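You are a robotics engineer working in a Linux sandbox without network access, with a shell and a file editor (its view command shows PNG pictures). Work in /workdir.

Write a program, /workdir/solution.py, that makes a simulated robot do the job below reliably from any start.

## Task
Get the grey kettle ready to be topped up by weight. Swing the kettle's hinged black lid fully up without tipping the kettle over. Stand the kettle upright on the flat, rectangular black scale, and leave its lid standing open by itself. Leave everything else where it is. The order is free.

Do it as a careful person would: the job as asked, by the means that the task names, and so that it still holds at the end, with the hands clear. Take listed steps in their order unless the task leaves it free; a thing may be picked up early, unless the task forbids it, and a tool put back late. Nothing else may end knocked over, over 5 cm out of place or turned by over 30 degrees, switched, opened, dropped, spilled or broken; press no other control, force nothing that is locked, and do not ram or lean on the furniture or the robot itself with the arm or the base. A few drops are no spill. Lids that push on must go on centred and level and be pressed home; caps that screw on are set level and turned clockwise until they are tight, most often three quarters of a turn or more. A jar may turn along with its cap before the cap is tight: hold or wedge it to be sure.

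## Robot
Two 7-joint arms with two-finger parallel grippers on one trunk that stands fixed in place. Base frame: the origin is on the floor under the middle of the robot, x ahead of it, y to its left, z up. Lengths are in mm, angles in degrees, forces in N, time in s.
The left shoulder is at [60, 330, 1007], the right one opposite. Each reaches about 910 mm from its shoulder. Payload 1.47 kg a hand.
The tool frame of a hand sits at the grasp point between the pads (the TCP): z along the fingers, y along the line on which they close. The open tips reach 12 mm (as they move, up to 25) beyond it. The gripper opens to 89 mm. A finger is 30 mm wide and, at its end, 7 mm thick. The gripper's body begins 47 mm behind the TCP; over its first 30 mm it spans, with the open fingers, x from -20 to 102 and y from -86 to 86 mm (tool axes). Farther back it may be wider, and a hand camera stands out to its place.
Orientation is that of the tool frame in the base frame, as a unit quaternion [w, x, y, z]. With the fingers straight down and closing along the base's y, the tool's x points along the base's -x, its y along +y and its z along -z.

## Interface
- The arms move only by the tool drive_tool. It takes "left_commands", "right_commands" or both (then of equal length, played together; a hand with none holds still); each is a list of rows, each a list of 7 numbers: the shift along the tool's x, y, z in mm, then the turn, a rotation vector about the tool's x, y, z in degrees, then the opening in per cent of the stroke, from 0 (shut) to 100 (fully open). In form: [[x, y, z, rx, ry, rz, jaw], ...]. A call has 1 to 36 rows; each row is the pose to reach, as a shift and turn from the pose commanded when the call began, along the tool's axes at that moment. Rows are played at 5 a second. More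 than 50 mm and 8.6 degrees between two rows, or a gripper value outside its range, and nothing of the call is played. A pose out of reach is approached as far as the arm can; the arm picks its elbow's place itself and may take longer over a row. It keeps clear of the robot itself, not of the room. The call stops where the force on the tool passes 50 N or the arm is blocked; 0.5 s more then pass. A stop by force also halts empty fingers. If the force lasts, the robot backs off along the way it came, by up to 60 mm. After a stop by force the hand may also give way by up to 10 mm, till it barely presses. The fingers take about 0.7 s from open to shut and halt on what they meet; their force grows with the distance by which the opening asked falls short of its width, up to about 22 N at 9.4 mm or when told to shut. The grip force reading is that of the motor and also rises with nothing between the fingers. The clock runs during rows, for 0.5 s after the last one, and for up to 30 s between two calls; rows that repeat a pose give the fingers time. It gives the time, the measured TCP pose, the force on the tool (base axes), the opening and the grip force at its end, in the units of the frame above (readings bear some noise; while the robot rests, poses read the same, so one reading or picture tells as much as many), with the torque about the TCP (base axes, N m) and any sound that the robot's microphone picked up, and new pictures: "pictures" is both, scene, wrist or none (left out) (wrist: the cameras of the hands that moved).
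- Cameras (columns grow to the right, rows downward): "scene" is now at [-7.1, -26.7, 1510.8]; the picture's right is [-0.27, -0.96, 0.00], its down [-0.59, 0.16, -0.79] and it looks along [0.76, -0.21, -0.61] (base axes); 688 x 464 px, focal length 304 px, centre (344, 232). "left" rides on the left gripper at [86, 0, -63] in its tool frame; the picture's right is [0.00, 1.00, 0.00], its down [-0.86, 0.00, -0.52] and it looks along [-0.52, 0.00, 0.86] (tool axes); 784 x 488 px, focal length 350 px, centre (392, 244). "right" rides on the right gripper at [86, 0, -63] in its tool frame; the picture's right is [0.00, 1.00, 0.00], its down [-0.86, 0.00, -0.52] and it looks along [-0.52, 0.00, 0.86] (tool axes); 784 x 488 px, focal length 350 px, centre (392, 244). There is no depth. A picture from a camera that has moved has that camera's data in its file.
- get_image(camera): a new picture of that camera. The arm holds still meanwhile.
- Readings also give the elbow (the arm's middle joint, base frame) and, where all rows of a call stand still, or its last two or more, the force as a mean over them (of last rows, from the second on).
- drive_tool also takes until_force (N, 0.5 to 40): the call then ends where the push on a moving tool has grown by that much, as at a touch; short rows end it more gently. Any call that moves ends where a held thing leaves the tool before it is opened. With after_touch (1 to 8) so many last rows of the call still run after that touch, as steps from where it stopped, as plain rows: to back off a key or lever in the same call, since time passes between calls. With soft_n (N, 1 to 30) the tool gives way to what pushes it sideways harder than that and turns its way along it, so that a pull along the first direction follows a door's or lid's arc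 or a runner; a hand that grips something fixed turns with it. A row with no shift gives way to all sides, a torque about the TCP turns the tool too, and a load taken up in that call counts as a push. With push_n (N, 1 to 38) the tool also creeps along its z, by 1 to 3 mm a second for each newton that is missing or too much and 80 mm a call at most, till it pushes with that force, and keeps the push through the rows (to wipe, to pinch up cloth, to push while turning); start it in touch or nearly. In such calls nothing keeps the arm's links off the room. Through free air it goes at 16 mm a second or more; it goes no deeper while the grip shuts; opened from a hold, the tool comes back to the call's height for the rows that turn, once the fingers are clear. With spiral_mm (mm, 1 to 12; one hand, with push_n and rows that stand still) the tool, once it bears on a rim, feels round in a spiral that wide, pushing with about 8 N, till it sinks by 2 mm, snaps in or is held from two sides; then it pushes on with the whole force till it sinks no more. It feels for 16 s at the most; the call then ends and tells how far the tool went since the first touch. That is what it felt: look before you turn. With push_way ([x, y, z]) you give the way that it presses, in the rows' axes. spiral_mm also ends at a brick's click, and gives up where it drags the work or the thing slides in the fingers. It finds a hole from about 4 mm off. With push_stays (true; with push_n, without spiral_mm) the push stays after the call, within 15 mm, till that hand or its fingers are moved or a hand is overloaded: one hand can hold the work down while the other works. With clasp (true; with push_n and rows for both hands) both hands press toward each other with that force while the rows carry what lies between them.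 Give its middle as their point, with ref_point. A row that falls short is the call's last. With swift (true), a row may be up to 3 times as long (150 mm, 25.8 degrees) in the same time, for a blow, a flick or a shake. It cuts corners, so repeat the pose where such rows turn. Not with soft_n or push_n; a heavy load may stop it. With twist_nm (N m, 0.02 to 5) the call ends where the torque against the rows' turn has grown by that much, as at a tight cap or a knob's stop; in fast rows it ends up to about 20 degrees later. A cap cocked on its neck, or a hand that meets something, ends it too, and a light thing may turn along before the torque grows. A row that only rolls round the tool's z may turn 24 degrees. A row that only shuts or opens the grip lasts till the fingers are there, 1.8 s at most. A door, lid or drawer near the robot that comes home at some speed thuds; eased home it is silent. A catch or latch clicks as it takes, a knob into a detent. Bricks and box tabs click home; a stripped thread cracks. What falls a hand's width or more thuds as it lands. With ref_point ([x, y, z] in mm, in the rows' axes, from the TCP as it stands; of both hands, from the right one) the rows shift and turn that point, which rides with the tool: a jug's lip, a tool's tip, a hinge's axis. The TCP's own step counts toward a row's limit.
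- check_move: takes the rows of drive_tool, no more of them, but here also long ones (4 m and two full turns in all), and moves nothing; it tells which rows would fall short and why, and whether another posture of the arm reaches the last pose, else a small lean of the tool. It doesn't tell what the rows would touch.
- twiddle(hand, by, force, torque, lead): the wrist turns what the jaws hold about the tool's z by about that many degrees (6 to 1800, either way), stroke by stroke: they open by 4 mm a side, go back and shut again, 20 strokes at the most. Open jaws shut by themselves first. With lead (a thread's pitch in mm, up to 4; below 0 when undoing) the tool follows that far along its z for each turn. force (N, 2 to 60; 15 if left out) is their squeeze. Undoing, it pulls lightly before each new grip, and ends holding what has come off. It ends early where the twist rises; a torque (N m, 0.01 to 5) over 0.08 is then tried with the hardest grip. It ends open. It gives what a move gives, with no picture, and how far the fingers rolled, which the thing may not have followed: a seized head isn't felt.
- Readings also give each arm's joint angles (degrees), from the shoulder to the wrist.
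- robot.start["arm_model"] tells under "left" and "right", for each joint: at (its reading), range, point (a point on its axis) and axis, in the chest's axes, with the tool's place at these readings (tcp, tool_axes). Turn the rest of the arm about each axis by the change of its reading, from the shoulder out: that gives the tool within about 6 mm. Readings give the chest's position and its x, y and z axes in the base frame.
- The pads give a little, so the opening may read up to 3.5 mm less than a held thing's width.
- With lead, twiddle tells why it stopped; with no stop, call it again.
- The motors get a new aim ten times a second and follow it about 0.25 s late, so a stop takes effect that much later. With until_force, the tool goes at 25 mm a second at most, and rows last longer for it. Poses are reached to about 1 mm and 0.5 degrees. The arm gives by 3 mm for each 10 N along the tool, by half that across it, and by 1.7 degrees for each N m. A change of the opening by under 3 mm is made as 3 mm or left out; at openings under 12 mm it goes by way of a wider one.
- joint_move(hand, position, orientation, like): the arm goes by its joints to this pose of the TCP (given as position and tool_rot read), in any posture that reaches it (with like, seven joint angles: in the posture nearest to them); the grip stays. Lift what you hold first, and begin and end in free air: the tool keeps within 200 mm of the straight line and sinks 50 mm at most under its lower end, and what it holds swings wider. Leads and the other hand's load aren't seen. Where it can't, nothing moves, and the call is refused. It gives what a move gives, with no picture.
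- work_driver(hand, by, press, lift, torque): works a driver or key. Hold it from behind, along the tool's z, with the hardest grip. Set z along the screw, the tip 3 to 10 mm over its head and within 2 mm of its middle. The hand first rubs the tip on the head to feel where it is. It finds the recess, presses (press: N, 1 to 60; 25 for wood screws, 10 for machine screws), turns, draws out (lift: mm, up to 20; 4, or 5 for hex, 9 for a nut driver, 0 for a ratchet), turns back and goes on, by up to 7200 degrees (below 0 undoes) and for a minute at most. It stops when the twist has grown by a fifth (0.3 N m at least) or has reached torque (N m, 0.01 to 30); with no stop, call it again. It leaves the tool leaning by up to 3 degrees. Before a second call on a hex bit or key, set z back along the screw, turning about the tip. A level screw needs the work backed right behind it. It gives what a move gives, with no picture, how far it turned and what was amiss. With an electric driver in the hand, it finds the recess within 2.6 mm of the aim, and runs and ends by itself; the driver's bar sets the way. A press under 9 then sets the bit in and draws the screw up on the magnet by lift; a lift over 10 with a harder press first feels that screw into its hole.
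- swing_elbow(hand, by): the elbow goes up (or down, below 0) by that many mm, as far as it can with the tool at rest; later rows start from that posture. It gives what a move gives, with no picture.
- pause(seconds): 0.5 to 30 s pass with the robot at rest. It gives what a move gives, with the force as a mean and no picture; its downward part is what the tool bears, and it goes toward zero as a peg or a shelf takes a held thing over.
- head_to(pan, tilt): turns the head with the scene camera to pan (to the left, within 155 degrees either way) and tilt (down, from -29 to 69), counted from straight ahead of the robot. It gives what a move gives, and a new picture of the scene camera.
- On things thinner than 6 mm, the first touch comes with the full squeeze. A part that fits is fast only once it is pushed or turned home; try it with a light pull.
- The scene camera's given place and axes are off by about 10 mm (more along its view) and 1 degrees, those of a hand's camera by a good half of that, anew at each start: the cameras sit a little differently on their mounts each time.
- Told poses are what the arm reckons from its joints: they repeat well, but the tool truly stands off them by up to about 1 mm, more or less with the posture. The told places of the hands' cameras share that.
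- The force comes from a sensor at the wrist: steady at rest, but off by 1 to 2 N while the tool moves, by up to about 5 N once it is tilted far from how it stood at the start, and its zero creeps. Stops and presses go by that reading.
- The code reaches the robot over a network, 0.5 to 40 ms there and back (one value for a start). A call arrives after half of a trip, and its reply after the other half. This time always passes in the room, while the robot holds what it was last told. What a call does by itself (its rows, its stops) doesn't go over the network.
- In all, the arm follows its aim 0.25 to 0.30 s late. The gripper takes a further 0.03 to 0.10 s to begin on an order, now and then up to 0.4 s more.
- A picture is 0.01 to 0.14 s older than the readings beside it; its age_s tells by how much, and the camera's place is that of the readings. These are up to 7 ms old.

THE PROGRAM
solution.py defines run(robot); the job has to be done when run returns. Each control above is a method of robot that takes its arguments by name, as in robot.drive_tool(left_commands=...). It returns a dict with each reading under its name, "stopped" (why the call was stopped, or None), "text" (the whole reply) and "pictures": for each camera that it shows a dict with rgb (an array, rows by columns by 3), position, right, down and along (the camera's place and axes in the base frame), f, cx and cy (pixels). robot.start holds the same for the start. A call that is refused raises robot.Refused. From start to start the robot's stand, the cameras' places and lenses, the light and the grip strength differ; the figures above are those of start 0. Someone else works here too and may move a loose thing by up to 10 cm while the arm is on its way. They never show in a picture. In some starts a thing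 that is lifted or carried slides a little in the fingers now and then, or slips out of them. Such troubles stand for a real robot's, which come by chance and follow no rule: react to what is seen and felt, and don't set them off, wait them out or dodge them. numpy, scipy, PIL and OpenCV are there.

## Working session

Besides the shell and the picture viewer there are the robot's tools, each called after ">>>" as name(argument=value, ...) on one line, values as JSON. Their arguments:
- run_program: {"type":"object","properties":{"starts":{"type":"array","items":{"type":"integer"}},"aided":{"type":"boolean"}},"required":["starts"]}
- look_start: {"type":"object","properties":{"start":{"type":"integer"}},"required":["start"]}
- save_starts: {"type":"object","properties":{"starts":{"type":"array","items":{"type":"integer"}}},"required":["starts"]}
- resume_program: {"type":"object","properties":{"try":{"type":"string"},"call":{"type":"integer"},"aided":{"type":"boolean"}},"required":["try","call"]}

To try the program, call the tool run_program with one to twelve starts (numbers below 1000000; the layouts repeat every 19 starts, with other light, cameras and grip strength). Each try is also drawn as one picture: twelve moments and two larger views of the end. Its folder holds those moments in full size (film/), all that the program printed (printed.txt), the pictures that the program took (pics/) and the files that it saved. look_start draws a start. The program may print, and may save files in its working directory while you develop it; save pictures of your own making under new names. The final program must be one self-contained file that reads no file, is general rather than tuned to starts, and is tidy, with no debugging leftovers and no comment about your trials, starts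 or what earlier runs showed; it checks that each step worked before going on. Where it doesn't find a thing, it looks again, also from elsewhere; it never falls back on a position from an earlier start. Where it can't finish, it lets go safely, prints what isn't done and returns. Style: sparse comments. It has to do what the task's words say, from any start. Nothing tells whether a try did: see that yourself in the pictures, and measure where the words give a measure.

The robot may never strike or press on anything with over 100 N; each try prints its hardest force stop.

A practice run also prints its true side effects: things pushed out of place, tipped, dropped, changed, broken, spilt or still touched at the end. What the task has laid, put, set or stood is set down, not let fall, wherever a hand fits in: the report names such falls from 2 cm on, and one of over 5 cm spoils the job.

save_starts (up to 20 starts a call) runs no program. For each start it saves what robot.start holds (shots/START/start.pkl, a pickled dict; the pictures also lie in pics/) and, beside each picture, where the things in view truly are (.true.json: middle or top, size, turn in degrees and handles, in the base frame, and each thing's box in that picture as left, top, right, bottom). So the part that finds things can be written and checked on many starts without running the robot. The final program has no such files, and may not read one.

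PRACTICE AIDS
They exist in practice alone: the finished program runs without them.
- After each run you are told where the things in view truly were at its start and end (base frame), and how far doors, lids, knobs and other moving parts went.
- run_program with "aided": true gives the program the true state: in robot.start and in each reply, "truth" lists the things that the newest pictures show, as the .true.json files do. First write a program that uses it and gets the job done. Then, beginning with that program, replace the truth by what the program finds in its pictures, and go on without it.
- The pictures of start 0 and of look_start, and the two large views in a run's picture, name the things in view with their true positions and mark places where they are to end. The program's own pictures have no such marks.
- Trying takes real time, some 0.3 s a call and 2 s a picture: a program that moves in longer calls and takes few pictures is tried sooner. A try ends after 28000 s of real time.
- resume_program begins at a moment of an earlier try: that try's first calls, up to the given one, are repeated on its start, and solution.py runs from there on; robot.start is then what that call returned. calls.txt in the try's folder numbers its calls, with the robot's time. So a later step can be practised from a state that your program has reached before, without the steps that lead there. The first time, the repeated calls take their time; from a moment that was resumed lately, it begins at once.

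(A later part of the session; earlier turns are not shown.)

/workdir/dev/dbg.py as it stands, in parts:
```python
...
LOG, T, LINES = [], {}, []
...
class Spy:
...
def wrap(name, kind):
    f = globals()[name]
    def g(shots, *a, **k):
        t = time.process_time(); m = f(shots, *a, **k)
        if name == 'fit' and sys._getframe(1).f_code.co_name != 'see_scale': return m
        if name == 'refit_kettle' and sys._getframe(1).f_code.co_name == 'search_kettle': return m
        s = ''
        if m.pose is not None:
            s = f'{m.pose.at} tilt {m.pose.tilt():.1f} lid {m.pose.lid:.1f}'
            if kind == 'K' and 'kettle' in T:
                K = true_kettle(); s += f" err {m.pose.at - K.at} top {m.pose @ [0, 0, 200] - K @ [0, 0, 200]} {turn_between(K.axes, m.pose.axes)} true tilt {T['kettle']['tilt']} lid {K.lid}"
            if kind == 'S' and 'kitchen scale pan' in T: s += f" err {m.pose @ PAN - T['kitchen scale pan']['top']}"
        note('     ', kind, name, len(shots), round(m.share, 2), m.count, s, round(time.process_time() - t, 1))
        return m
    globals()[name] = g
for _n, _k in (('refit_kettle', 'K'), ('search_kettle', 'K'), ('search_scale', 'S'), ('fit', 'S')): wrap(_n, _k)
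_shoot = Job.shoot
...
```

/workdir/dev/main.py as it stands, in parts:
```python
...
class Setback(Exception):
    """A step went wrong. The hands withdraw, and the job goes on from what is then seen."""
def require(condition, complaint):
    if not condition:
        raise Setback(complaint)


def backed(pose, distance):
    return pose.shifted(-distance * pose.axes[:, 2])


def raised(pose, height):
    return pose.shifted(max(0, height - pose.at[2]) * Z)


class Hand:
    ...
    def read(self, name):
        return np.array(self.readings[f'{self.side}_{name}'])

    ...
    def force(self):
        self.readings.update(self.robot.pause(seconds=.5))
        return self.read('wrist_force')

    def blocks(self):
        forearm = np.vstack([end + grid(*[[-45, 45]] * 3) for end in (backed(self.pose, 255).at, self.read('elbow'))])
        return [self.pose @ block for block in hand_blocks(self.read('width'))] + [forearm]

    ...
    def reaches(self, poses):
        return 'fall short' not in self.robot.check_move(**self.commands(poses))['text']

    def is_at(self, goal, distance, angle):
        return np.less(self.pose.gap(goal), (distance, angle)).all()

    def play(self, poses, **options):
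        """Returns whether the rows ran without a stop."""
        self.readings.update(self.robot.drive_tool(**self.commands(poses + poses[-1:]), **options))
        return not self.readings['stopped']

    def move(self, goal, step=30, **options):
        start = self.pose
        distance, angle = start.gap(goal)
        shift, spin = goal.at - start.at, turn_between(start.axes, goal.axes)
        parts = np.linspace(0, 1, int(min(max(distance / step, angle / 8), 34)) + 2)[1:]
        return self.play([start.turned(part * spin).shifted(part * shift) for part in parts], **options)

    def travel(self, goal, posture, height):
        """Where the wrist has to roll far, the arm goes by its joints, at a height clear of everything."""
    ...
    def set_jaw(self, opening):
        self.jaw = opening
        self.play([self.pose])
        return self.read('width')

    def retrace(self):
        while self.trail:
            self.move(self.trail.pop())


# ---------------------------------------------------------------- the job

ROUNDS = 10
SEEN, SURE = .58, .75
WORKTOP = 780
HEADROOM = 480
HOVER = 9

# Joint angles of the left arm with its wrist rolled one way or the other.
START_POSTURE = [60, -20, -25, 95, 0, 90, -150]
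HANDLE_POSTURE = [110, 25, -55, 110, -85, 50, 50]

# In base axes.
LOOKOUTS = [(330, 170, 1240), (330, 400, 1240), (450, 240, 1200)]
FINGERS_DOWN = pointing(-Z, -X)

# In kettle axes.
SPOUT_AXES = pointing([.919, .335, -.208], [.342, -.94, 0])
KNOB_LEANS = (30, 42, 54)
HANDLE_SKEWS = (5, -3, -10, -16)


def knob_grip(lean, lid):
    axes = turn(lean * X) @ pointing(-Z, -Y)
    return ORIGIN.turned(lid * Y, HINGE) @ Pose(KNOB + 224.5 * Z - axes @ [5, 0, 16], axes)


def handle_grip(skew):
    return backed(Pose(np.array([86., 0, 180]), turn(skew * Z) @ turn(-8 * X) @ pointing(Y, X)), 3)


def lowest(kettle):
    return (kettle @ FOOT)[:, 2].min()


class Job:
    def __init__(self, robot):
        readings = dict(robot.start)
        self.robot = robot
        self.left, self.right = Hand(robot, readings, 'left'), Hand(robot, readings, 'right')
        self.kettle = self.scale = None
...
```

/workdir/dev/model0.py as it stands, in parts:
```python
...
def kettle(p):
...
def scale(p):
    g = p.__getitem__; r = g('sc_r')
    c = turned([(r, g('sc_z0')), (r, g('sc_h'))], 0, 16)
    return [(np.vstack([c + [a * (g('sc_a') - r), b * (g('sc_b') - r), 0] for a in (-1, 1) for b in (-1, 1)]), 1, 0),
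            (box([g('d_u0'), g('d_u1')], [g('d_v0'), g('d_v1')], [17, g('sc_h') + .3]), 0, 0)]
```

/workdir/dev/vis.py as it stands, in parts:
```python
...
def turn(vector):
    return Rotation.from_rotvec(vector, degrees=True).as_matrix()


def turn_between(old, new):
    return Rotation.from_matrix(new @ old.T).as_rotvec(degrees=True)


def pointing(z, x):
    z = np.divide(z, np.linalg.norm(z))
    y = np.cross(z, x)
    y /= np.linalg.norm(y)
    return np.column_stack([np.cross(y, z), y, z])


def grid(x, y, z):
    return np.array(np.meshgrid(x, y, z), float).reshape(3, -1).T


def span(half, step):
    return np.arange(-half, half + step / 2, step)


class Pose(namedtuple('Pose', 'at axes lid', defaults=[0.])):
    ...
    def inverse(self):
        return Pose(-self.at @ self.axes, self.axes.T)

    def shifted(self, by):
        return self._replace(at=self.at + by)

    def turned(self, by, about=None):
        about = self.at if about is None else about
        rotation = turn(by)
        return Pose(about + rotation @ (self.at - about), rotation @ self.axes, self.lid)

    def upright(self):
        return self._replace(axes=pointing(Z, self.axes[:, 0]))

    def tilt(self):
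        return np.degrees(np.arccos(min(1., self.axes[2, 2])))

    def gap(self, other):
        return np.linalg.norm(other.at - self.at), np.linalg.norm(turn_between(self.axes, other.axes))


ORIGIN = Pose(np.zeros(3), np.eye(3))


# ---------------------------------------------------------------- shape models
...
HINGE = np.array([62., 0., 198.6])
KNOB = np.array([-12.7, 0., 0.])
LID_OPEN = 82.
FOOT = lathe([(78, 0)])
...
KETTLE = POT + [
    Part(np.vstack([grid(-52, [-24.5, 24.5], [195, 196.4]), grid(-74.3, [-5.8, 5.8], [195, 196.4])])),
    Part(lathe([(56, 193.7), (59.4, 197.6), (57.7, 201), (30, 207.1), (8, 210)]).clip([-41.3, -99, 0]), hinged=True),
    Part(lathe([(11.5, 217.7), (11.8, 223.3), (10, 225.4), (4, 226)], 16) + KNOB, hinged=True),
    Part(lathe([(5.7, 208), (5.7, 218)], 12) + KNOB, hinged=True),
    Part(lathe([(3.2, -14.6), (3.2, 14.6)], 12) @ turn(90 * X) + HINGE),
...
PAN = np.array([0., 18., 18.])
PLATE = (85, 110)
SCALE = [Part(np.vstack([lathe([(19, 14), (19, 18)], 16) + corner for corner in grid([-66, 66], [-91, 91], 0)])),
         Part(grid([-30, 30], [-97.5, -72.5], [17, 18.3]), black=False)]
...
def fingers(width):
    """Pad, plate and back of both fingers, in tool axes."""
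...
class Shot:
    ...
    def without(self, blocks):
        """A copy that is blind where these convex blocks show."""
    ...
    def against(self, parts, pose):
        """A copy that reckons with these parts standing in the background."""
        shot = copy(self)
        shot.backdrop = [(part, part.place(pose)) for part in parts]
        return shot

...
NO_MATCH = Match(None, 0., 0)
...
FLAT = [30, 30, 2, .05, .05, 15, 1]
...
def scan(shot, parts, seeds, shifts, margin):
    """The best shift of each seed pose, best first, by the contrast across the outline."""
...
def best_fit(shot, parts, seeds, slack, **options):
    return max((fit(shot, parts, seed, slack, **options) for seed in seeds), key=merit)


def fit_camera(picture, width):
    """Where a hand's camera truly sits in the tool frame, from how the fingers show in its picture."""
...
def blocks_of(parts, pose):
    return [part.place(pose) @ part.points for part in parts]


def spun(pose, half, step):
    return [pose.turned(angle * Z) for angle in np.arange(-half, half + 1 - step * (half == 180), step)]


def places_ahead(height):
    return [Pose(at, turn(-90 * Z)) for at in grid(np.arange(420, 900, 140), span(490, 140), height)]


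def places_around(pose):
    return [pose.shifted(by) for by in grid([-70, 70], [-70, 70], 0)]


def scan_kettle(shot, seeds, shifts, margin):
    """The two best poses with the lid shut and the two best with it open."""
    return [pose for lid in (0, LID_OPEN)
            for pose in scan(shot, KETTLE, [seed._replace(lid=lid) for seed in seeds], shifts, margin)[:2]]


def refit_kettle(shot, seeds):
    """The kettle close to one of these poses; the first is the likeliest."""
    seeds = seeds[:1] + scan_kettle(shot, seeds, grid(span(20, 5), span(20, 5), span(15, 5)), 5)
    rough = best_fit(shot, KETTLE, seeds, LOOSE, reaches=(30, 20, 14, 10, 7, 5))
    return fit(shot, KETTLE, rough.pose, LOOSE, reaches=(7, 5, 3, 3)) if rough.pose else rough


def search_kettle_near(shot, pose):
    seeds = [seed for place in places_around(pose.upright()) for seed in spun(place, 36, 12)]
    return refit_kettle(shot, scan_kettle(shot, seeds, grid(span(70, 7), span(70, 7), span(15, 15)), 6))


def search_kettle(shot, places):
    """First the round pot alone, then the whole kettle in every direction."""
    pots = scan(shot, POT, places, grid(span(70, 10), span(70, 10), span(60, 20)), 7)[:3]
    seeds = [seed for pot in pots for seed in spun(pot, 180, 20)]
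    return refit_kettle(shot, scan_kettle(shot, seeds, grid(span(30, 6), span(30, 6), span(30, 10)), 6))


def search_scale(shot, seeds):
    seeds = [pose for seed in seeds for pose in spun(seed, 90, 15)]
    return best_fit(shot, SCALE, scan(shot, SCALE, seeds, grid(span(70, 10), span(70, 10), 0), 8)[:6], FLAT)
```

View /workdir/pics/z.png

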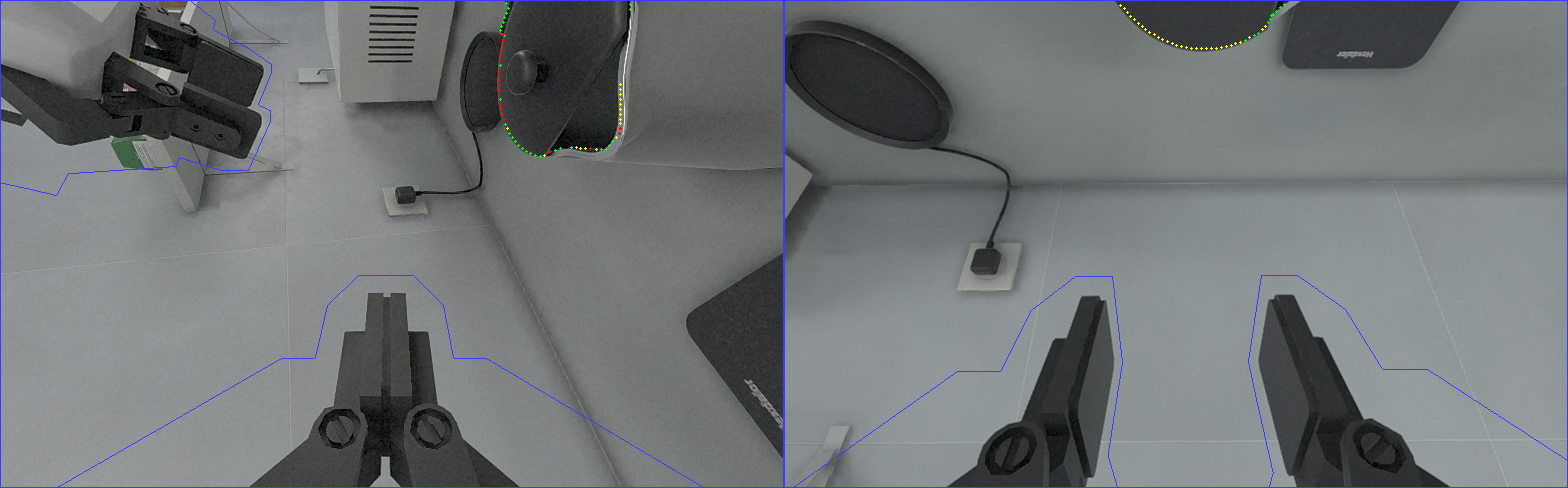

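```bash
cd /workdir/dev && python3 - <<'E'
s = open('vis.py').read()
s = s.replace("return refit_kettle(shot, scan_kettle(shot, seeds, grid(span(70, 7), span(70, 7), span(15, 15)), 6))", "return refit_kettle(shot, [pose] + scan_kettle(shot, seeds, grid(span(70, 7), span(70, 7), span(15, 15)), 6))")
i = s.index("def search_scale")
s = s[:i] + '''def search_scale_near(shot, pose):
    seeds = [seed for place in places_around(pose) for seed in spun(place, 36, 12)]
    return best_fit(shot, SCALE, [pose] + scan(shot, SCALE, seeds, grid(span(70, 7), span(70, 7), 0), 6)[:5], FLAT)


def search_scale(shot, places):
    seeds = [seed for place in places for seed in spun(place, 90, 15)]
    return best_fit(shot, SCALE, scan(shot, SCALE, seeds, grid(span(70, 10), span(70, 10), 0), 8)[:6], FLAT)


def believed(matches, known, least):
    """The best credible pose, if any. A weaker match is enough where it confirms what was known."""
    def credible(match):
        if match.count < least:
            return False
        confirms = known and match.pose.near(known, 10, 4) and abs(match.pose.lid - known.lid) < 10
        return match.share > (.55 if confirms else .7)

    return max(filter(credible, matches), key=merit, default=NO_MATCH).pose
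'''
s = s.replace('''

ORIGIN = Pose''', '''
    def near(self, other, distance, angle):
        return np.less(self.gap(other), (distance, angle)).all()


ORIGIN = Pose''')
open('vis.py', 'w').write(s)

s = open('main.py').read()
s = s.replace('''    def is_at(self, goal, distance, angle):
        return np.less(self.pose.gap(goal), (distance, angle)).all()

''', '')
s = s[:s.index('# ---------------------------------------------------------------- the job')] + '''# ---------------------------------------------------------------- the job

ROUNDS = 12
WORKTOP = 780
HEADROOM = 480
HOVER = 14
LEG = 50

# Joint angles of the left arm with its wrist rolled one way or the other.
USUAL_POSTURE = [60, -20, -25, 95, 0, 90, -150]
HANDLE_POSTURE = [110, 25, -55, 110, -85, 50, 50]

# Places of the left hand in the base frame; the right hand mirrors them.
LOOKOUTS = [(330, 170, 1240), (330, 400, 1240), (450, 240, 1200)]

# The hands' poses from here on are in kettle axes. Later leans and skews reach farther.
SPOUT_AXES = pointing([.919, .335, -.208], [.342, -.94, 0])
KNOB_LEANS = (30, 42, 54)
HANDLE_SKEWS = (5, -3, -10, -16)


def at_spout(place):
    return Pose(np.array(place), SPOUT_AXES)


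def at_handle(place, skew, pitch):
    return Pose(np.array(place), turn(skew * Z) @ turn(-pitch * X) @ pointing(Y, X))


def handle_grip(skew):
    return at_handle([86, -3, 180], skew, 8)


def knob_grip(lean, lid=0):
    axes = turn(lean * X) @ pointing(-Z, -Y)
    return ORIGIN.turned(lid * Y, HINGE) @ Pose(KNOB + 224.5 * Z - axes @ [5, 0, 16], axes)


def lowest(kettle):
    return (kettle @ FOOT)[:, 2].min()


def is_level(kettle):
    return kettle.tilt() < 4.5


def is_open(kettle):
    return kettle.lid > LID_OPEN - 5


class Job:
    def __init__(self, robot):
        readings = dict(robot.start)
        self.robot = robot
        self.left, self.right = Hand(robot, readings, 'left'), Hand(robot, readings, 'right')
        self.kettle = self.scale = self.home = None

    # Looking

    def shoot(self, hand):
        picture = self.robot.get_image(camera=hand.side)['pictures'][hand.side]
        if hand.jaw > 40 and hand.mount.share < .95:
            hand.mount = max(hand.mount, fit_camera(picture, hand.read('width')), key=merit)
        other = self.right if hand is self.left else self.left
        return Shot(picture, hand.pose @ hand.mount.pose).without(hand.blocks()[:4] + other.blocks())

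    def worktop(self):
        return WORKTOP if self.home is None else self.home[2]

    def with_scale(self, shot):
        return shot.against(SCALE, self.scale) if self.scale else shot

    def see_kettle(self, shots):
        shots = [self.with_scale(shot) for shot in shots]
        found = self.kettle and believed((search_kettle_near(shot, self.kettle) for shot in shots), self.kettle, 60)
        found = found or believed((search_kettle(shot, places_ahead(self.worktop())) for shot in shots), None, 60)
        self.kettle = found or self.kettle
        if found and self.home is None:
            self.home = found.at
        return found

    def see_scale(self, shots):
        shots = [shot.without(blocks_of(KETTLE, self.kettle)) for shot in shots]
        found = self.scale and believed((search_scale_near(shot, self.scale) for shot in shots), self.scale, 30)
        found = found or believed((search_scale(shot, places_ahead(self.worktop())) for shot in shots), None, 50)
        self.scale = found or self.scale
        return found

    def survey(self):
        """Finds the kettle and the scale, from where the hands are or else from other places."""
        for lookout in [None] + LOOKOUTS:
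            if lookout:
                self.left.jaw = self.right.jaw = 100
                pose = Pose(np.array(lookout), pointing(-Z, -X))
                self.left.travel(pose, USUAL_POSTURE, self.worktop() + HEADROOM)
                self.right.move(pose._replace(at=pose.at * [1, -1, 1]))
            shots = [self.shoot(self.left), self.shoot(self.right)]
            if self.see_kettle(shots) and self.see_scale(shots):
                return
        raise Setback('the kettle and the scale were not both found')

    def spot_kettle(self, watcher, seeds):
        found = believed([refit_kettle(self.with_scale(self.shoot(watcher)), seeds)], seeds[0], 60)
        return found if found and is_open(found) == is_open(self.kettle) else None

    def track(self, watcher):
        found = self.spot_kettle(watcher, [self.kettle] + spun(self.kettle, 6, 12))
        require(found, 'the kettle is not as it was')
        self.kettle = found

    def off_plate(self, point):
        return np.linalg.norm((abs(self.scale.inverse() @ point)[:2] - PLATE).clip(0))

    def on_plate(self):
        return is_level(self.kettle) and self.off_plate(self.kettle.at) < 40

    def undone(self):
        centred = self.on_plate() and np.linalg.norm((self.kettle.at - self.scale @ PAN)[:2]) < 18
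        return ['the lid is not up'] * (not is_open(self.kettle)) + ['the kettle is not on the scale'] * (not centred)

    # Moving

    def approach(self, hand, stage, watcher, within=10, **options):
        """Brings a hand to a pose in kettle axes, and looks whether the kettle still stands as it did."""
        for _ in range(3):
            hand.move(self.kettle @ stage, **options)
            self.track(watcher)
            if hand.pose.near(self.kettle @ stage, within, within):
                return True
        return False

    def advance(self, stage, watcher, **options):
        self.left.trail.append(self.left.pose)
        return self.approach(self.left, stage, watcher, **options)

    def park_right(self):
        self.right.jaw = 100
        self.right.move(Pose(self.kettle.at + [-150, -300, 450], pointing([1, 1, -.8], Z)))

    # The lid

    def hold_down(self):
        """Presses the shut left fingers on the spout, so that pulling at the lid can't tip the kettle."""
        left = self.left
        self.advance(at_spout([-130, -25, 250]), self.right)
        require(self.advance(at_spout([-80, -5, 228]), self.right, within=4), 'the spout is out of reach')
        left.trail.append(left.pose)
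        free = left.force()
        left.move(left.pose.shifted(-28 * Z), step=3, until_force=4)
        require(205 < (self.kettle.inverse() @ left.pose.at)[2] < 219, 'the spout was not felt')
        left.move(left.pose.shifted(-10 * Z), step=3)
        require((left.force() - free)[2] > 7, 'the kettle is not held down')
        self.track(self.right)

    def swing_lid(self, lean):
        right = self.right
        require(self.approach(right, knob_grip(lean, self.kettle.lid), right, within=3, step=10, until_force=3),
                'the fingers do not get round the knob')
        require(20 < right.set_jaw(0) < 28, 'the knob was missed')
        swing, hinge = (LID_OPEN - self.kettle.lid) * self.kettle.axes[:, 1], self.kettle @ HINGE
        done = right.play([right.pose.turned(part * swing, hinge) for part in np.linspace(0, 1, 25)[1:]])
        require(done and 20 < right.read('width') < 28, 'the lid did not follow')
        self.kettle = self.kettle._replace(lid=LID_OPEN)

    def open_lid(self):
        """Returns False if the kettle has to stand elsewhere for it."""
        left, right = self.left, self.right
        if not is_level(self.kettle) or self.on_plate() and self.off_plate(self.kettle @ [-80, 0, 0]) > 5:
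            return False
        left.jaw, right.jaw = 0, 55
        try:
            left.travel(self.kettle @ at_spout([-200, -70, 330]), USUAL_POSTURE, self.worktop() + HEADROOM)
            self.approach(right, knob_grip(KNOB_LEANS[0])._replace(at=np.array([10, -110, 380])), right, within=25)
            for lean in KNOB_LEANS:
                if right.reaches([self.kettle @ knob_grip(lean, lid) for lid in np.linspace(0, LID_OPEN, 4)]):
                    self.approach(right, backed(knob_grip(lean), 70), right)
                    self.hold_down()
                    self.swing_lid(lean)
                    return True
            return False
        finally:
            right.set_jaw(55)
            right.move(backed(right.pose, 50))
            right.move(raised(right.pose, self.kettle.at[2] + 400))
            left.retrace()
            self.park_right()

    # The carry

    def reach_handle(self):
        """Comes down in front of the handle and slides the open left fingers round its top bar."""
        left, entry = self.left, at_handle([20, -170, 390], -10, 30)
        left.jaw = 60
        left.travel(self.kettle.upright() @ entry, HANDLE_POSTURE, self.worktop() + HEADROOM)
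        self.track(left)
        require(left.pose.near(self.kettle.upright() @ entry, 60, 20), 'the left hand does not get before the handle')
        skews = (skew for skew in HANDLE_SKEWS if left.reaches([self.kettle @ backed(handle_grip(skew), -8)]))
        skew = next(skews, HANDLE_SKEWS[-1])
        self.advance(at_handle([50 + 2 * skew, -175, 290], skew - 12, 20), left)
        self.advance(at_handle([75 + 2 * skew, -140, 210], skew - 8, 8), left)
        for stage in (backed(handle_grip(skew), 60), handle_grip(skew)):
            require(self.advance(stage, left, within=4, step=10, until_force=3), 'the handle was not reached')

    def follow_hand(self, held, empty):
        """Looks how the kettle hangs now: it may have slid in the fingers."""
        left = self.left
        require(left.read('width') > 15, 'the kettle slipped from the fingers')
        self.kettle = left.pose @ held
        tilts = (0, -15, -10, -5, 5)
        found = self.spot_kettle(left, [self.kettle.turned(by * self.kettle.axes[:, 1], left.pose.at) for by in tilts])
        require(found or (empty - left.force())[2] > 4, 'the kettle does not hang in the hand')
        self.kettle = found or self.kettle

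    def bear(self, to_scale, empty):
        """Carries the kettle just above the scale's top in short legs, and levels it on each."""
        left, right = self.left, self.right
        top, hover, gripped = lowest(self.kettle) + (0 if self.on_plate() else PAN[2]), HOVER, left.pose
        right.trail.append(right.pose)
        right.move(Pose(self.scale @ PAN + [-165, -10, 430], pointing([1, 1, -1.4], Z)))
        for _ in range(20):
            self.see_scale([self.shoot(right)])
            way = ((self.scale @ PAN if to_scale else self.home) - self.kettle.at) * [1, 1, 0]
            held = left.pose.inverse() @ self.kettle
            lean = turn_between(gripped.axes @ held.axes, self.kettle.upright().axes)
            level = self.kettle._replace(axes=turn(lean / max(1, np.linalg.norm(lean) / 20)) @ gripped.axes @ held.axes)
            if self.kettle.near(level.shifted(way), 6, 2.5):
                return
            lift = (top + hover - lowest(level)) * Z
            if lowest(self.kettle) < top + 4:
                left.move(level.shifted(lift) @ held.inverse(), step=6)
            elif not left.move(level.shifted(lift + way.clip(-LEG, LEG)) @ held.inverse(), step=10, until_force=2):
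                hover = min(hover + 3, 2 * HOVER)
            self.follow_hand(held, empty)
        raise Setback('the kettle does not get to its place')

    def set_down(self, empty):
        """Lowers the left hand till it bears no weight, and frees the fingers."""
        left = self.left
        if left.read('width') > 15:
            borne = (empty - left.force())[2]
            if borne > 5:
                left.move(left.pose.shifted(-60 * Z), step=2, until_force=float(borne - 2.5))
            for _ in range(15):
                if (empty - left.force())[2] < 2:
                    break
                left.move(left.pose.shifted(-1.5 * Z))
        if left.read('width') > 15:
            left.set_jaw(60)
        else:
            left.move(left.pose.shifted(left.pose.axes @ [20, 0, -15]), step=6)

    def carry(self, to_scale):
        left = self.left
        self.park_right()
        try:
            self.reach_handle()
            gripped, empty = left.pose, left.force()
            try:
                require(20 < left.set_jaw(0) < 33, 'the handle was missed')
                self.bear(to_scale, empty)
            finally:
                self.set_down(empty)
                left.trail = [pose.shifted(left.pose.at - gripped.at) for pose in left.trail[:-1]]
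                left.move(backed(left.pose, 60), step=15)
        finally:
            self.right.retrace()
            left.retrace()

    def take_next_step(self):
        if is_open(self.kettle):
            self.carry(to_scale=True)
        elif not self.open_lid():
            self.carry(to_scale=False)


def run(robot):
    job = Job(robot)
    for rounds_left in reversed(range(ROUNDS)):
        undone = ['the lid and the scale could not be checked']
        try:
            job.survey()
            undone = job.undone()
            if not undone or not rounds_left:
                break
            job.take_next_step()
        except (Setback, robot.Refused) as setback:
            print(f'Setback: {setback}.')
    print(f'Not done: {" and ".join(undone)}.' if undone else 'Done: the kettle stands on the scale with its lid up.')
'''
open('main.py', 'w').write(s)

s = open('dbg.py').read()
s = s.replace("def g(shots, *a, **k):\n        t = time.process_time(); m = f(shots, *a, **k)", "def g(shot, *a, **k):\n        t = time.process_time(); m = f(shot, *a, **k)")
s = s.replace("        if name == 'fit' and sys._getframe(1).f_code.co_name != 'see_scale': return m\n", "")
s = s.replace("co_name == 'search_kettle'", "co_name.startswith('search_kettle')")
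s = s.replace("len(shots)", "1")
s = s.replace("('search_scale', 'S'), ('fit', 'S')", "('search_kettle_near', 'K'), ('search_scale', 'S'), ('search_scale_near', 'S')")
s = s.replace("true tilt {T['kettle']['tilt']} lid {K.lid}", "low {lowest(m.pose):.0f} true tilt {T['kettle']['tilt']} low {K.at[2]:.0f} lid {K.lid}")
s = s.replace("""err {m.pose @ PAN - T['kitchen scale pan']['top']}""", """err {m.pose @ PAN - T['kitchen scale pan']['top']} true {T['kitchen scale pan']['top'][:2]}""")
open('dbg.py', 'w').write(s)
E
cat > summ.py <<'E'
import sys, re, glob, numpy as np
for d in sorted(glob.glob(f'/workdir/runs/{sys.argv[1]}*')):
    try: L = open(d + '/trace.txt').read().splitlines()
    except OSError: continue
    out = []
    for l in L:
        m = re.search(r' ([KS]) (\w+) 1 ([\d.]+) (\d+)', l)
        if m: out.append({'refit_kettle': '', 'search_kettle': 'G', 'search_kettle_near': 'N', 'search_scale': 'g', 'search_scale_near': 's'}[m[2]] + '%d' % (100 * float(m[3])))
        elif 'stopped' in l: out.append('!')
        elif 'OUT' in l: out.append('OUT')
        elif 'REFUSED' in l: out.append('REF')
        elif 'joint' in l: out.append('J')
        elif 'check' in l and 'every row' not in l: out.append('chk')
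    print(d[14:], ' '.join(out))
E
cat vis.py main.py dbg.py > ../solution.py; python3 -c "
import sys; sys.path.insert(0,'/workdir'); import solution"
```

```text
(no output)
```

>>> run_program(starts=[24,26,22,29], aided=true)

```text
start 24: the program ran to its end; ended at 145 s after 94 calls; force stops 0; side effects: none; picture: runs/016_start24/film.png
truly, at the start (base frame, mm): kettle lid middle [603.0, -96.0, 972.0], turned to -0.0 degrees (shut 0.0, open 82.0); kettle middle [600.0, -124.0, 871.0], turned -96.0 degrees; kitchen scale pan top [642.0, 124.0, 791.0], turned -96.0 degrees
truly, at the end (base frame, mm): kettle lid middle [634.0, 72.0, 1047.0], turned to 81.8 degrees (shut 0.0, open 82.0); kettle middle [636.0, 93.0, 889.0], turned -98.0 degrees; kettle switch middle [537.0, 82.0, 813.0], turned to 0.0 degrees (shut 0.0, open 14.0); kitchen scale tare button middle [533.0, 80.0, 792.0], slid to -0.0 (shut 0.0, open 2.0); mug middle [480.0, -422.0, 820.0], turned -131.0 degrees; kitchen scale middle [624.0, 126.0, 782.0], turned -96.0 degrees; kettle base plug middle [911.0, -414.0, 943.0], turned -96.0 degrees
truly, parts that move: kettle lid turns from 0 (shut) to 82 (open) degrees: -0 at the start, -0 to 82 on the way, 81.8 at the end; kitchen scale tare button slides from 0 (shut) to 2 (open) mm: -0 at the start, -0 to -0 on the way, -0 at the end; kettle switch turns from 0 (shut) to 14 (open) degrees: -0 at the start, -0 to -0 on the way, 0 at the end; top cutlery unit drawer slides from 0 (shut) to 437 (open) mm: 0 at the start, 0 to 0 on the way, 0 at the end
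Setback: the kettle is not as it was.
Done: the kettle stands on the scale with its lid up.
calls 94 t 145.2

start 26: the program ran to its end; ended at 127 s after 79 calls; force stops 0; side effects: none; picture: runs/016_start26/film.png
truly, at the start (base frame, mm): kettle lid middle [610.0, -96.0, 972.0], turned to -0.0 degrees (shut 0.0, open 82.0); kettle middle [607.0, -124.0, 871.0], turned -94.0 degrees; kitchen scale pan top [644.0, 125.0, 791.0], turned -94.0 degrees
truly, at the end (base frame, mm): kettle lid middle [647.0, 75.0, 1047.0], turned to 82.0 degrees (shut 0.0, open 82.0); kettle middle [648.0, 97.0, 889.0], turned -94.0 degrees; kettle switch middle [550.0, 79.0, 813.0], turned to 0.0 degrees (shut 0.0, open 14.0); kitchen scale tare button middle [536.0, 78.0, 792.0], slid to -0.0 (shut 0.0, open 2.0); mug middle [494.0, -425.0, 820.0], turned -129.0 degrees; kitchen scale middle [626.0, 127.0, 782.0], turned -94.0 degrees
truly, parts that move: kettle lid turns from 0 (shut) to 82 (open) degrees: -0 at the start, -0 to 82 on the way, 82 at the end; kitchen scale tare button slides from 0 (shut) to 2 (open) mm: -0 at the start, -0 to -0 on the way, -0 at the end; kettle switch turns from 0 (shut) to 14 (open) degrees: -0 at the start, -0 to -0 on the way, 0 at the end; top cutlery unit drawer slides from 0 (shut) to 437 (open) mm: 0 at the start, 0 to 0 on the way, 0 at the end
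Done: the kettle stands on the scale with its lid up.
calls 79 t 127.0

start 22: the program ran to its end; ended at 127 s after 78 calls; force stops 0; side effects: none; picture: runs/016_start22/film.png
truly, at the start (base frame, mm): kettle lid middle [588.0, -126.0, 972.0], turned to -0.0 degrees (shut 0.0, open 82.0); kettle middle [585.0, -154.0, 871.0], turned -96.0 degrees; kitchen scale pan top [629.0, 94.0, 791.0], turned -96.0 degrees
truly, at the end (base frame, mm): kettle lid middle [619.0, 42.0, 1047.0], turned to 81.7 degrees (shut 0.0, open 82.0); kettle middle [622.0, 63.0, 889.0], turned -99.0 degrees; kettle switch middle [523.0, 55.0, 813.0], turned to 0.0 degrees (shut 0.0, open 14.0); kitchen scale tare button middle [520.0, 50.0, 792.0], slid to -0.0 (shut 0.0, open 2.0); mug middle [463.0, -452.0, 820.0], turned -131.0 degrees; kitchen scale middle [611.0, 96.0, 782.0], turned -96.0 degrees
truly, parts that move: kettle lid turns from 0 (shut) to 82 (open) degrees: -0 at the start, -0 to 82 on the way, 81.7 at the end; kitchen scale tare button slides from 0 (shut) to 2 (open) mm: -0 at the start, -0 to -0 on the way, -0 at the end; kettle switch turns from 0 (shut) to 14 (open) degrees: -0 at the start, -0 to -0 on the way, 0 at the end
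Done: the kettle stands on the scale with its lid up.
calls 78 t 126.6

start 29: the program ran to its end; ended at 156 s after 97 calls; force stops 0; side effects: none; picture: runs/016_start29/film.png
truly, at the start (base frame, mm): kettle lid middle [613.0, -87.0, 972.0], turned to -0.0 degrees (shut 0.0, open 82.0); kettle middle [614.0, -115.0, 871.0], turned -87.0 degrees; kitchen scale pan top [618.0, 137.0, 791.0], turned -87.0 degrees; kettle switch middle [519.0, -145.0, 795.0], turned to -0.0 degrees (shut 0.0, open 14.0)
truly, at the end (base frame, mm): kettle lid middle [620.0, 82.0, 1047.0], turned to 81.7 degrees (shut 0.0, open 82.0); kettle middle [619.0, 104.0, 889.0], turned -90.0 degrees; kettle switch middle [523.0, 80.0, 813.0], turned to 0.0 degrees (shut 0.0, open 14.0); kitchen scale tare button middle [517.0, 76.0, 792.0], slid to -0.0 (shut 0.0, open 2.0); kitchen scale middle [600.0, 136.0, 782.0], turned -87.0 degrees; mug middle [542.0, -428.0, 820.0], turned -122.0 degrees
truly, parts that move: kettle lid turns from 0 (shut) to 82 (open) degrees: -0 at the start, -0 to 82 on the way, 81.7 at the end; kettle switch turns from 0 (shut) to 14 (open) degrees: -0 at the start, -0 to -0 on the way, 0 at the end; kitchen scale tare button slides from 0 (shut) to 2 (open) mm: -0 at the start, -0 to -0 on the way, -0 at the end; top cutlery unit drawer slides from 0 (shut) to 437 (open) mm: 0 at the start, 0 to 0 on the way, 0 at the end
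Setback: the kettle is not as it was.
Done: the kettle stands on the scale with its lid up.
calls 97 t 155.6
```

```bash
cd /workdir; ls; ls dev; wc dev/vis.py dev/main.py dev/dbg.py; cat dev/main.py
```

```text
dev
pics
runs
shots
solution.py
start0
tab.py
z.py
P.json
b1.py
b2.py
ba.py
dbg.py
e1.py
e2.py
e3.py
e4.py
e5.py
e6.py
e7.py
e8.py
e9.py
ev.py
ev2.py
fit0.py
fix.pkl
k2.py
k3.py
kin.py
lib0.py
main.py
main1.py
model0.py
mont.py
summ.py
tr.py
tri.py
vis.py
vis1.py
vw.py
  383  2091 17424 dev/vis.py
  370  1614 15770 dev/main.py
   58   441  3732 dev/dbg.py
  811  4146 36926 total


# ---------------------------------------------------------------- the hands

class Setback(Exception):
    """A step went wrong. The hands withdraw, and the job goes on from what is then seen."""


def require(condition, complaint):
    if not condition:
        raise Setback(complaint)


def backed(pose, distance):
    return pose.shifted(-distance * pose.axes[:, 2])


def raised(pose, height):
    return pose.shifted(max(0, height - pose.at[2]) * Z)


class Hand:
    def __init__(self, robot, readings, side):
        self.robot, self.readings, self.side = robot, readings, side
        self.jaw = 100
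        self.mount = Match(CAMERA, 0., 0)
        self.trail = []

    def read(self, name):
        return np.array(self.readings[f'{self.side}_{name}'])

    @property
    def pose(self):
        return Pose(self.read('position'), Rotation.from_quat(np.roll(self.read('tool_rot'), -1)).as_matrix())

    def force(self):
        self.readings.update(self.robot.pause(seconds=.5))
        return self.read('wrist_force')

    def blocks(self):
        forearm = np.vstack([end + grid(*[[-45, 45]] * 3) for end in (backed(self.pose, 255).at, self.read('elbow'))])
        return [self.pose @ block for block in hand_blocks(self.read('width'))] + [forearm]

    def commands(self, poses):
        steps = [self.pose.inverse() @ pose for pose in poses]
        rows = [np.r_[step.at, turn_between(ORIGIN.axes, step.axes), self.jaw].tolist() for step in steps]
        return {f'{self.side}_commands': rows}

    def reaches(self, poses):
        return 'fall short' not in self.robot.check_move(**self.commands(poses))['text']

    def play(self, poses, **options):
        """Returns whether the rows ran without a stop."""
        self.readings.update(self.robot.drive_tool(**self.commands(poses + poses[-1:]), **options))
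        return not self.readings['stopped']

    def move(self, goal, step=30, **options):
        start = self.pose
        distance, angle = start.gap(goal)
        shift, spin = goal.at - start.at, turn_between(start.axes, goal.axes)
        parts = np.linspace(0, 1, int(min(max(distance / step, angle / 8), 34)) + 2)[1:]
        return self.play([start.turned(part * spin).shifted(part * shift) for part in parts], **options)

    def travel(self, goal, posture, height):
        """Where the wrist has to roll far, the arm goes by its joints, at a height clear of everything."""
        if abs(self.read('joint angles')[6] - posture[6]) > 100:
            self.move(raised(self.pose, height))
            orientation = np.roll(Rotation.from_matrix(goal.axes).as_quat(), 1)
            self.readings.update(self.robot.joint_move(hand=self.side, position=raised(goal, height).at.tolist(),
                                                       orientation=orientation.tolist(), like=posture))
        self.move(goal)

    def set_jaw(self, opening):
        self.jaw = opening
        self.play([self.pose])
        return self.read('width')

    def retrace(self):
        while self.trail:
            self.move(self.trail.pop())


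# ---------------------------------------------------------------- the job

ROUNDS = 12
WORKTOP = 780
HEADROOM = 480
HOVER = 14
LEG = 50

# Joint angles of the left arm with its wrist rolled one way or the other.
USUAL_POSTURE = [60, -20, -25, 95, 0, 90, -150]
HANDLE_POSTURE = [110, 25, -55, 110, -85, 50, 50]

# Places of the left hand in the base frame; the right hand mirrors them.
LOOKOUTS = [(330, 170, 1240), (330, 400, 1240), (450, 240, 1200)]

# The hands' poses from here on are in kettle axes. Later leans and skews reach farther.
SPOUT_AXES = pointing([.919, .335, -.208], [.342, -.94, 0])
KNOB_LEANS = (30, 42, 54)
HANDLE_SKEWS = (5, -3, -10, -16)


def at_spout(place):
    return Pose(np.array(place), SPOUT_AXES)


def at_handle(place, skew, pitch):
    return Pose(np.array(place), turn(skew * Z) @ turn(-pitch * X) @ pointing(Y, X))


def handle_grip(skew):
    return at_handle([86, -3, 180], skew, 8)


def knob_grip(lean, lid=0):
    axes = turn(lean * X) @ pointing(-Z, -Y)
    return ORIGIN.turned(lid * Y, HINGE) @ Pose(KNOB + 224.5 * Z - axes @ [5, 0, 16], axes)


def lowest(kettle):
    return (kettle @ FOOT)[:, 2].min()


def is_level(kettle):
    return kettle.tilt() < 4.5


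def is_open(kettle):
    return kettle.lid > LID_OPEN - 5


class Job:
    def __init__(self, robot):
        readings = dict(robot.start)
        self.robot = robot
        self.left, self.right = Hand(robot, readings, 'left'), Hand(robot, readings, 'right')
        self.kettle = self.scale = self.home = None

    # Looking

    def shoot(self, hand):
        picture = self.robot.get_image(camera=hand.side)['pictures'][hand.side]
        if hand.jaw > 40 and hand.mount.share < .95:
            hand.mount = max(hand.mount, fit_camera(picture, hand.read('width')), key=merit)
        other = self.right if hand is self.left else self.left
        return Shot(picture, hand.pose @ hand.mount.pose).without(hand.blocks()[:4] + other.blocks())

    def worktop(self):
        return WORKTOP if self.home is None else self.home[2]

    def with_scale(self, shot):
        return shot.against(SCALE, self.scale) if self.scale else shot

    def see_kettle(self, shots):
        shots = [self.with_scale(shot) for shot in shots]
        found = self.kettle and believed((search_kettle_near(shot, self.kettle) for shot in shots), self.kettle, 60)
        found = found or believed((search_kettle(shot, places_ahead(self.worktop())) for shot in shots), None, 60)
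        self.kettle = found or self.kettle
        if found and self.home is None:
            self.home = found.at
        return found

    def see_scale(self, shots):
        shots = [shot.without(blocks_of(KETTLE, self.kettle)) for shot in shots]
        found = self.scale and believed((search_scale_near(shot, self.scale) for shot in shots), self.scale, 30)
        found = found or believed((search_scale(shot, places_ahead(self.worktop())) for shot in shots), None, 50)
        self.scale = found or self.scale
        return found

    def survey(self):
        """Finds the kettle and the scale, from where the hands are or else from other places."""
        for lookout in [None] + LOOKOUTS:
            if lookout:
                self.left.jaw = self.right.jaw = 100
                pose = Pose(np.array(lookout), pointing(-Z, -X))
                self.left.travel(pose, USUAL_POSTURE, self.worktop() + HEADROOM)
                self.right.move(pose._replace(at=pose.at * [1, -1, 1]))
            shots = [self.shoot(self.left), self.shoot(self.right)]
            if self.see_kettle(shots) and self.see_scale(shots):
                return
        raise Setback('the kettle and the scale were not both found')

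    def spot_kettle(self, watcher, seeds):
        found = believed([refit_kettle(self.with_scale(self.shoot(watcher)), seeds)], seeds[0], 60)
        return found if found and is_open(found) == is_open(self.kettle) else None

    def track(self, watcher):
        found = self.spot_kettle(watcher, [self.kettle] + spun(self.kettle, 6, 12))
        require(found, 'the kettle is not as it was')
        self.kettle = found

    def off_plate(self, point):
        return np.linalg.norm((abs(self.scale.inverse() @ point)[:2] - PLATE).clip(0))

    def on_plate(self):
        return is_level(self.kettle) and self.off_plate(self.kettle.at) < 40

    def undone(self):
        centred = self.on_plate() and np.linalg.norm((self.kettle.at - self.scale @ PAN)[:2]) < 18
        return ['the lid is not up'] * (not is_open(self.kettle)) + ['the kettle is not on the scale'] * (not centred)

    # Moving

    def approach(self, hand, stage, watcher, within=10, **options):
        """Brings a hand to a pose in kettle axes, and looks whether the kettle still stands as it did."""
        for _ in range(3):
            hand.move(self.kettle @ stage, **options)
            self.track(watcher)
            if hand.pose.near(self.kettle @ stage, within, within):
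                return True
        return False

    def advance(self, stage, watcher, **options):
        self.left.trail.append(self.left.pose)
        return self.approach(self.left, stage, watcher, **options)

    def park_right(self):
        self.right.jaw = 100
        self.right.move(Pose(self.kettle.at + [-150, -300, 450], pointing([1, 1, -.8], Z)))

    # The lid

    def hold_down(self):
        """Presses the shut left fingers on the spout, so that pulling at the lid can't tip the kettle."""
        left = self.left
        self.advance(at_spout([-130, -25, 250]), self.right)
        require(self.advance(at_spout([-80, -5, 228]), self.right, within=4), 'the spout is out of reach')
        left.trail.append(left.pose)
        free = left.force()
        left.move(left.pose.shifted(-28 * Z), step=3, until_force=4)
        require(205 < (self.kettle.inverse() @ left.pose.at)[2] < 219, 'the spout was not felt')
        left.move(left.pose.shifted(-10 * Z), step=3)
        require((left.force() - free)[2] > 7, 'the kettle is not held down')
        self.track(self.right)

    def swing_lid(self, lean):
        right = self.right
        require(self.approach(right, knob_grip(lean, self.kettle.lid), right, within=3, step=10, until_force=3),
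                'the fingers do not get round the knob')
        require(20 < right.set_jaw(0) < 28, 'the knob was missed')
        swing, hinge = (LID_OPEN - self.kettle.lid) * self.kettle.axes[:, 1], self.kettle @ HINGE
        done = right.play([right.pose.turned(part * swing, hinge) for part in np.linspace(0, 1, 25)[1:]])
        require(done and 20 < right.read('width') < 28, 'the lid did not follow')
        self.kettle = self.kettle._replace(lid=LID_OPEN)

    def open_lid(self):
        """Returns False if the kettle has to stand elsewhere for it."""
        left, right = self.left, self.right
        if not is_level(self.kettle) or self.on_plate() and self.off_plate(self.kettle @ [-80, 0, 0]) > 5:
            return False
        left.jaw, right.jaw = 0, 55
        try:
            left.travel(self.kettle @ at_spout([-200, -70, 330]), USUAL_POSTURE, self.worktop() + HEADROOM)
            self.approach(right, knob_grip(KNOB_LEANS[0])._replace(at=np.array([10, -110, 380])), right, within=25)
            for lean in KNOB_LEANS:
                if right.reaches([self.kettle @ knob_grip(lean, lid) for lid in np.linspace(0, LID_OPEN, 4)]):
                    self.approach(right, backed(knob_grip(lean), 70), right)
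                    self.hold_down()
                    self.swing_lid(lean)
                    return True
            return False
        finally:
            right.set_jaw(55)
            right.move(backed(right.pose, 50))
            right.move(raised(right.pose, self.kettle.at[2] + 400))
            left.retrace()
            self.park_right()

    # The carry

    def reach_handle(self):
        """Comes down in front of the handle and slides the open left fingers round its top bar."""
        left, entry = self.left, at_handle([20, -170, 390], -10, 30)
        left.jaw = 60
        left.travel(self.kettle.upright() @ entry, HANDLE_POSTURE, self.worktop() + HEADROOM)
        self.track(left)
        require(left.pose.near(self.kettle.upright() @ entry, 60, 20), 'the left hand does not get before the handle')
        skews = (skew for skew in HANDLE_SKEWS if left.reaches([self.kettle @ backed(handle_grip(skew), -8)]))
        skew = next(skews, HANDLE_SKEWS[-1])
        self.advance(at_handle([50 + 2 * skew, -175, 290], skew - 12, 20), left)
        self.advance(at_handle([75 + 2 * skew, -140, 210], skew - 8, 8), left)
        for stage in (backed(handle_grip(skew), 60), handle_grip(skew)):
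            require(self.advance(stage, left, within=4, step=10, until_force=3), 'the handle was not reached')

    def follow_hand(self, held, empty):
        """Looks how the kettle hangs now: it may have slid in the fingers."""
        left = self.left
        require(left.read('width') > 15, 'the kettle slipped from the fingers')
        self.kettle = left.pose @ held
        tilts = (0, -15, -10, -5, 5)
        found = self.spot_kettle(left, [self.kettle.turned(by * self.kettle.axes[:, 1], left.pose.at) for by in tilts])
        require(found or (empty - left.force())[2] > 4, 'the kettle does not hang in the hand')
        self.kettle = found or self.kettle

    def bear(self, to_scale, empty):
        """Carries the kettle just above the scale's top in short legs, and levels it on each."""
        left, right = self.left, self.right
        top, hover, gripped = lowest(self.kettle) + (0 if self.on_plate() else PAN[2]), HOVER, left.pose
        right.trail.append(right.pose)
        right.move(Pose(self.scale @ PAN + [-165, -10, 430], pointing([1, 1, -1.4], Z)))
        for _ in range(20):
            self.see_scale([self.shoot(right)])
            way = ((self.scale @ PAN if to_scale else self.home) - self.kettle.at) * [1, 1, 0]
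            held = left.pose.inverse() @ self.kettle
            lean = turn_between(gripped.axes @ held.axes, self.kettle.upright().axes)
            level = self.kettle._replace(axes=turn(lean / max(1, np.linalg.norm(lean) / 20)) @ gripped.axes @ held.axes)
            if self.kettle.near(level.shifted(way), 6, 2.5):
                return
            lift = (top + hover - lowest(level)) * Z
            if lowest(self.kettle) < top + 4:
                left.move(level.shifted(lift) @ held.inverse(), step=6)
            elif not left.move(level.shifted(lift + way.clip(-LEG, LEG)) @ held.inverse(), step=10, until_force=2):
                hover = min(hover + 3, 2 * HOVER)
            self.follow_hand(held, empty)
        raise Setback('the kettle does not get to its place')

    def set_down(self, empty):
        """Lowers the left hand till it bears no weight, and frees the fingers."""
        left = self.left
        if left.read('width') > 15:
            borne = (empty - left.force())[2]
            if borne > 5:
                left.move(left.pose.shifted(-60 * Z), step=2, until_force=float(borne - 2.5))
            for _ in range(15):
                if (empty - left.force())[2] < 2:
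                    break
                left.move(left.pose.shifted(-1.5 * Z))
        if left.read('width') > 15:
            left.set_jaw(60)
        else:
            left.move(left.pose.shifted(left.pose.axes @ [20, 0, -15]), step=6)

    def carry(self, to_scale):
        left = self.left
        self.park_right()
        try:
            self.reach_handle()
            gripped, empty = left.pose, left.force()
            try:
                require(20 < left.set_jaw(0) < 33, 'the handle was missed')
                self.bear(to_scale, empty)
            finally:
                self.set_down(empty)
                left.trail = [pose.shifted(left.pose.at - gripped.at) for pose in left.trail[:-1]]
                left.move(backed(left.pose, 60), step=15)
        finally:
            self.right.retrace()
            left.retrace()

    def take_next_step(self):
        if is_open(self.kettle):
            self.carry(to_scale=True)
        elif not self.open_lid():
            self.carry(to_scale=False)


def run(robot):
    job = Job(robot)
    for rounds_left in reversed(range(ROUNDS)):
        undone = ['the lid and the scale could not be checked']
        try:
            job.survey()
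            undone = job.undone()
            if not undone or not rounds_left:
                break
            job.take_next_step()
        except (Setback, robot.Refused) as setback:
            print(f'Setback: {setback}.')
    print(f'Not done: {" and ".join(undone)}.' if undone else 'Done: the kettle stands on the scale with its lid up.')
```

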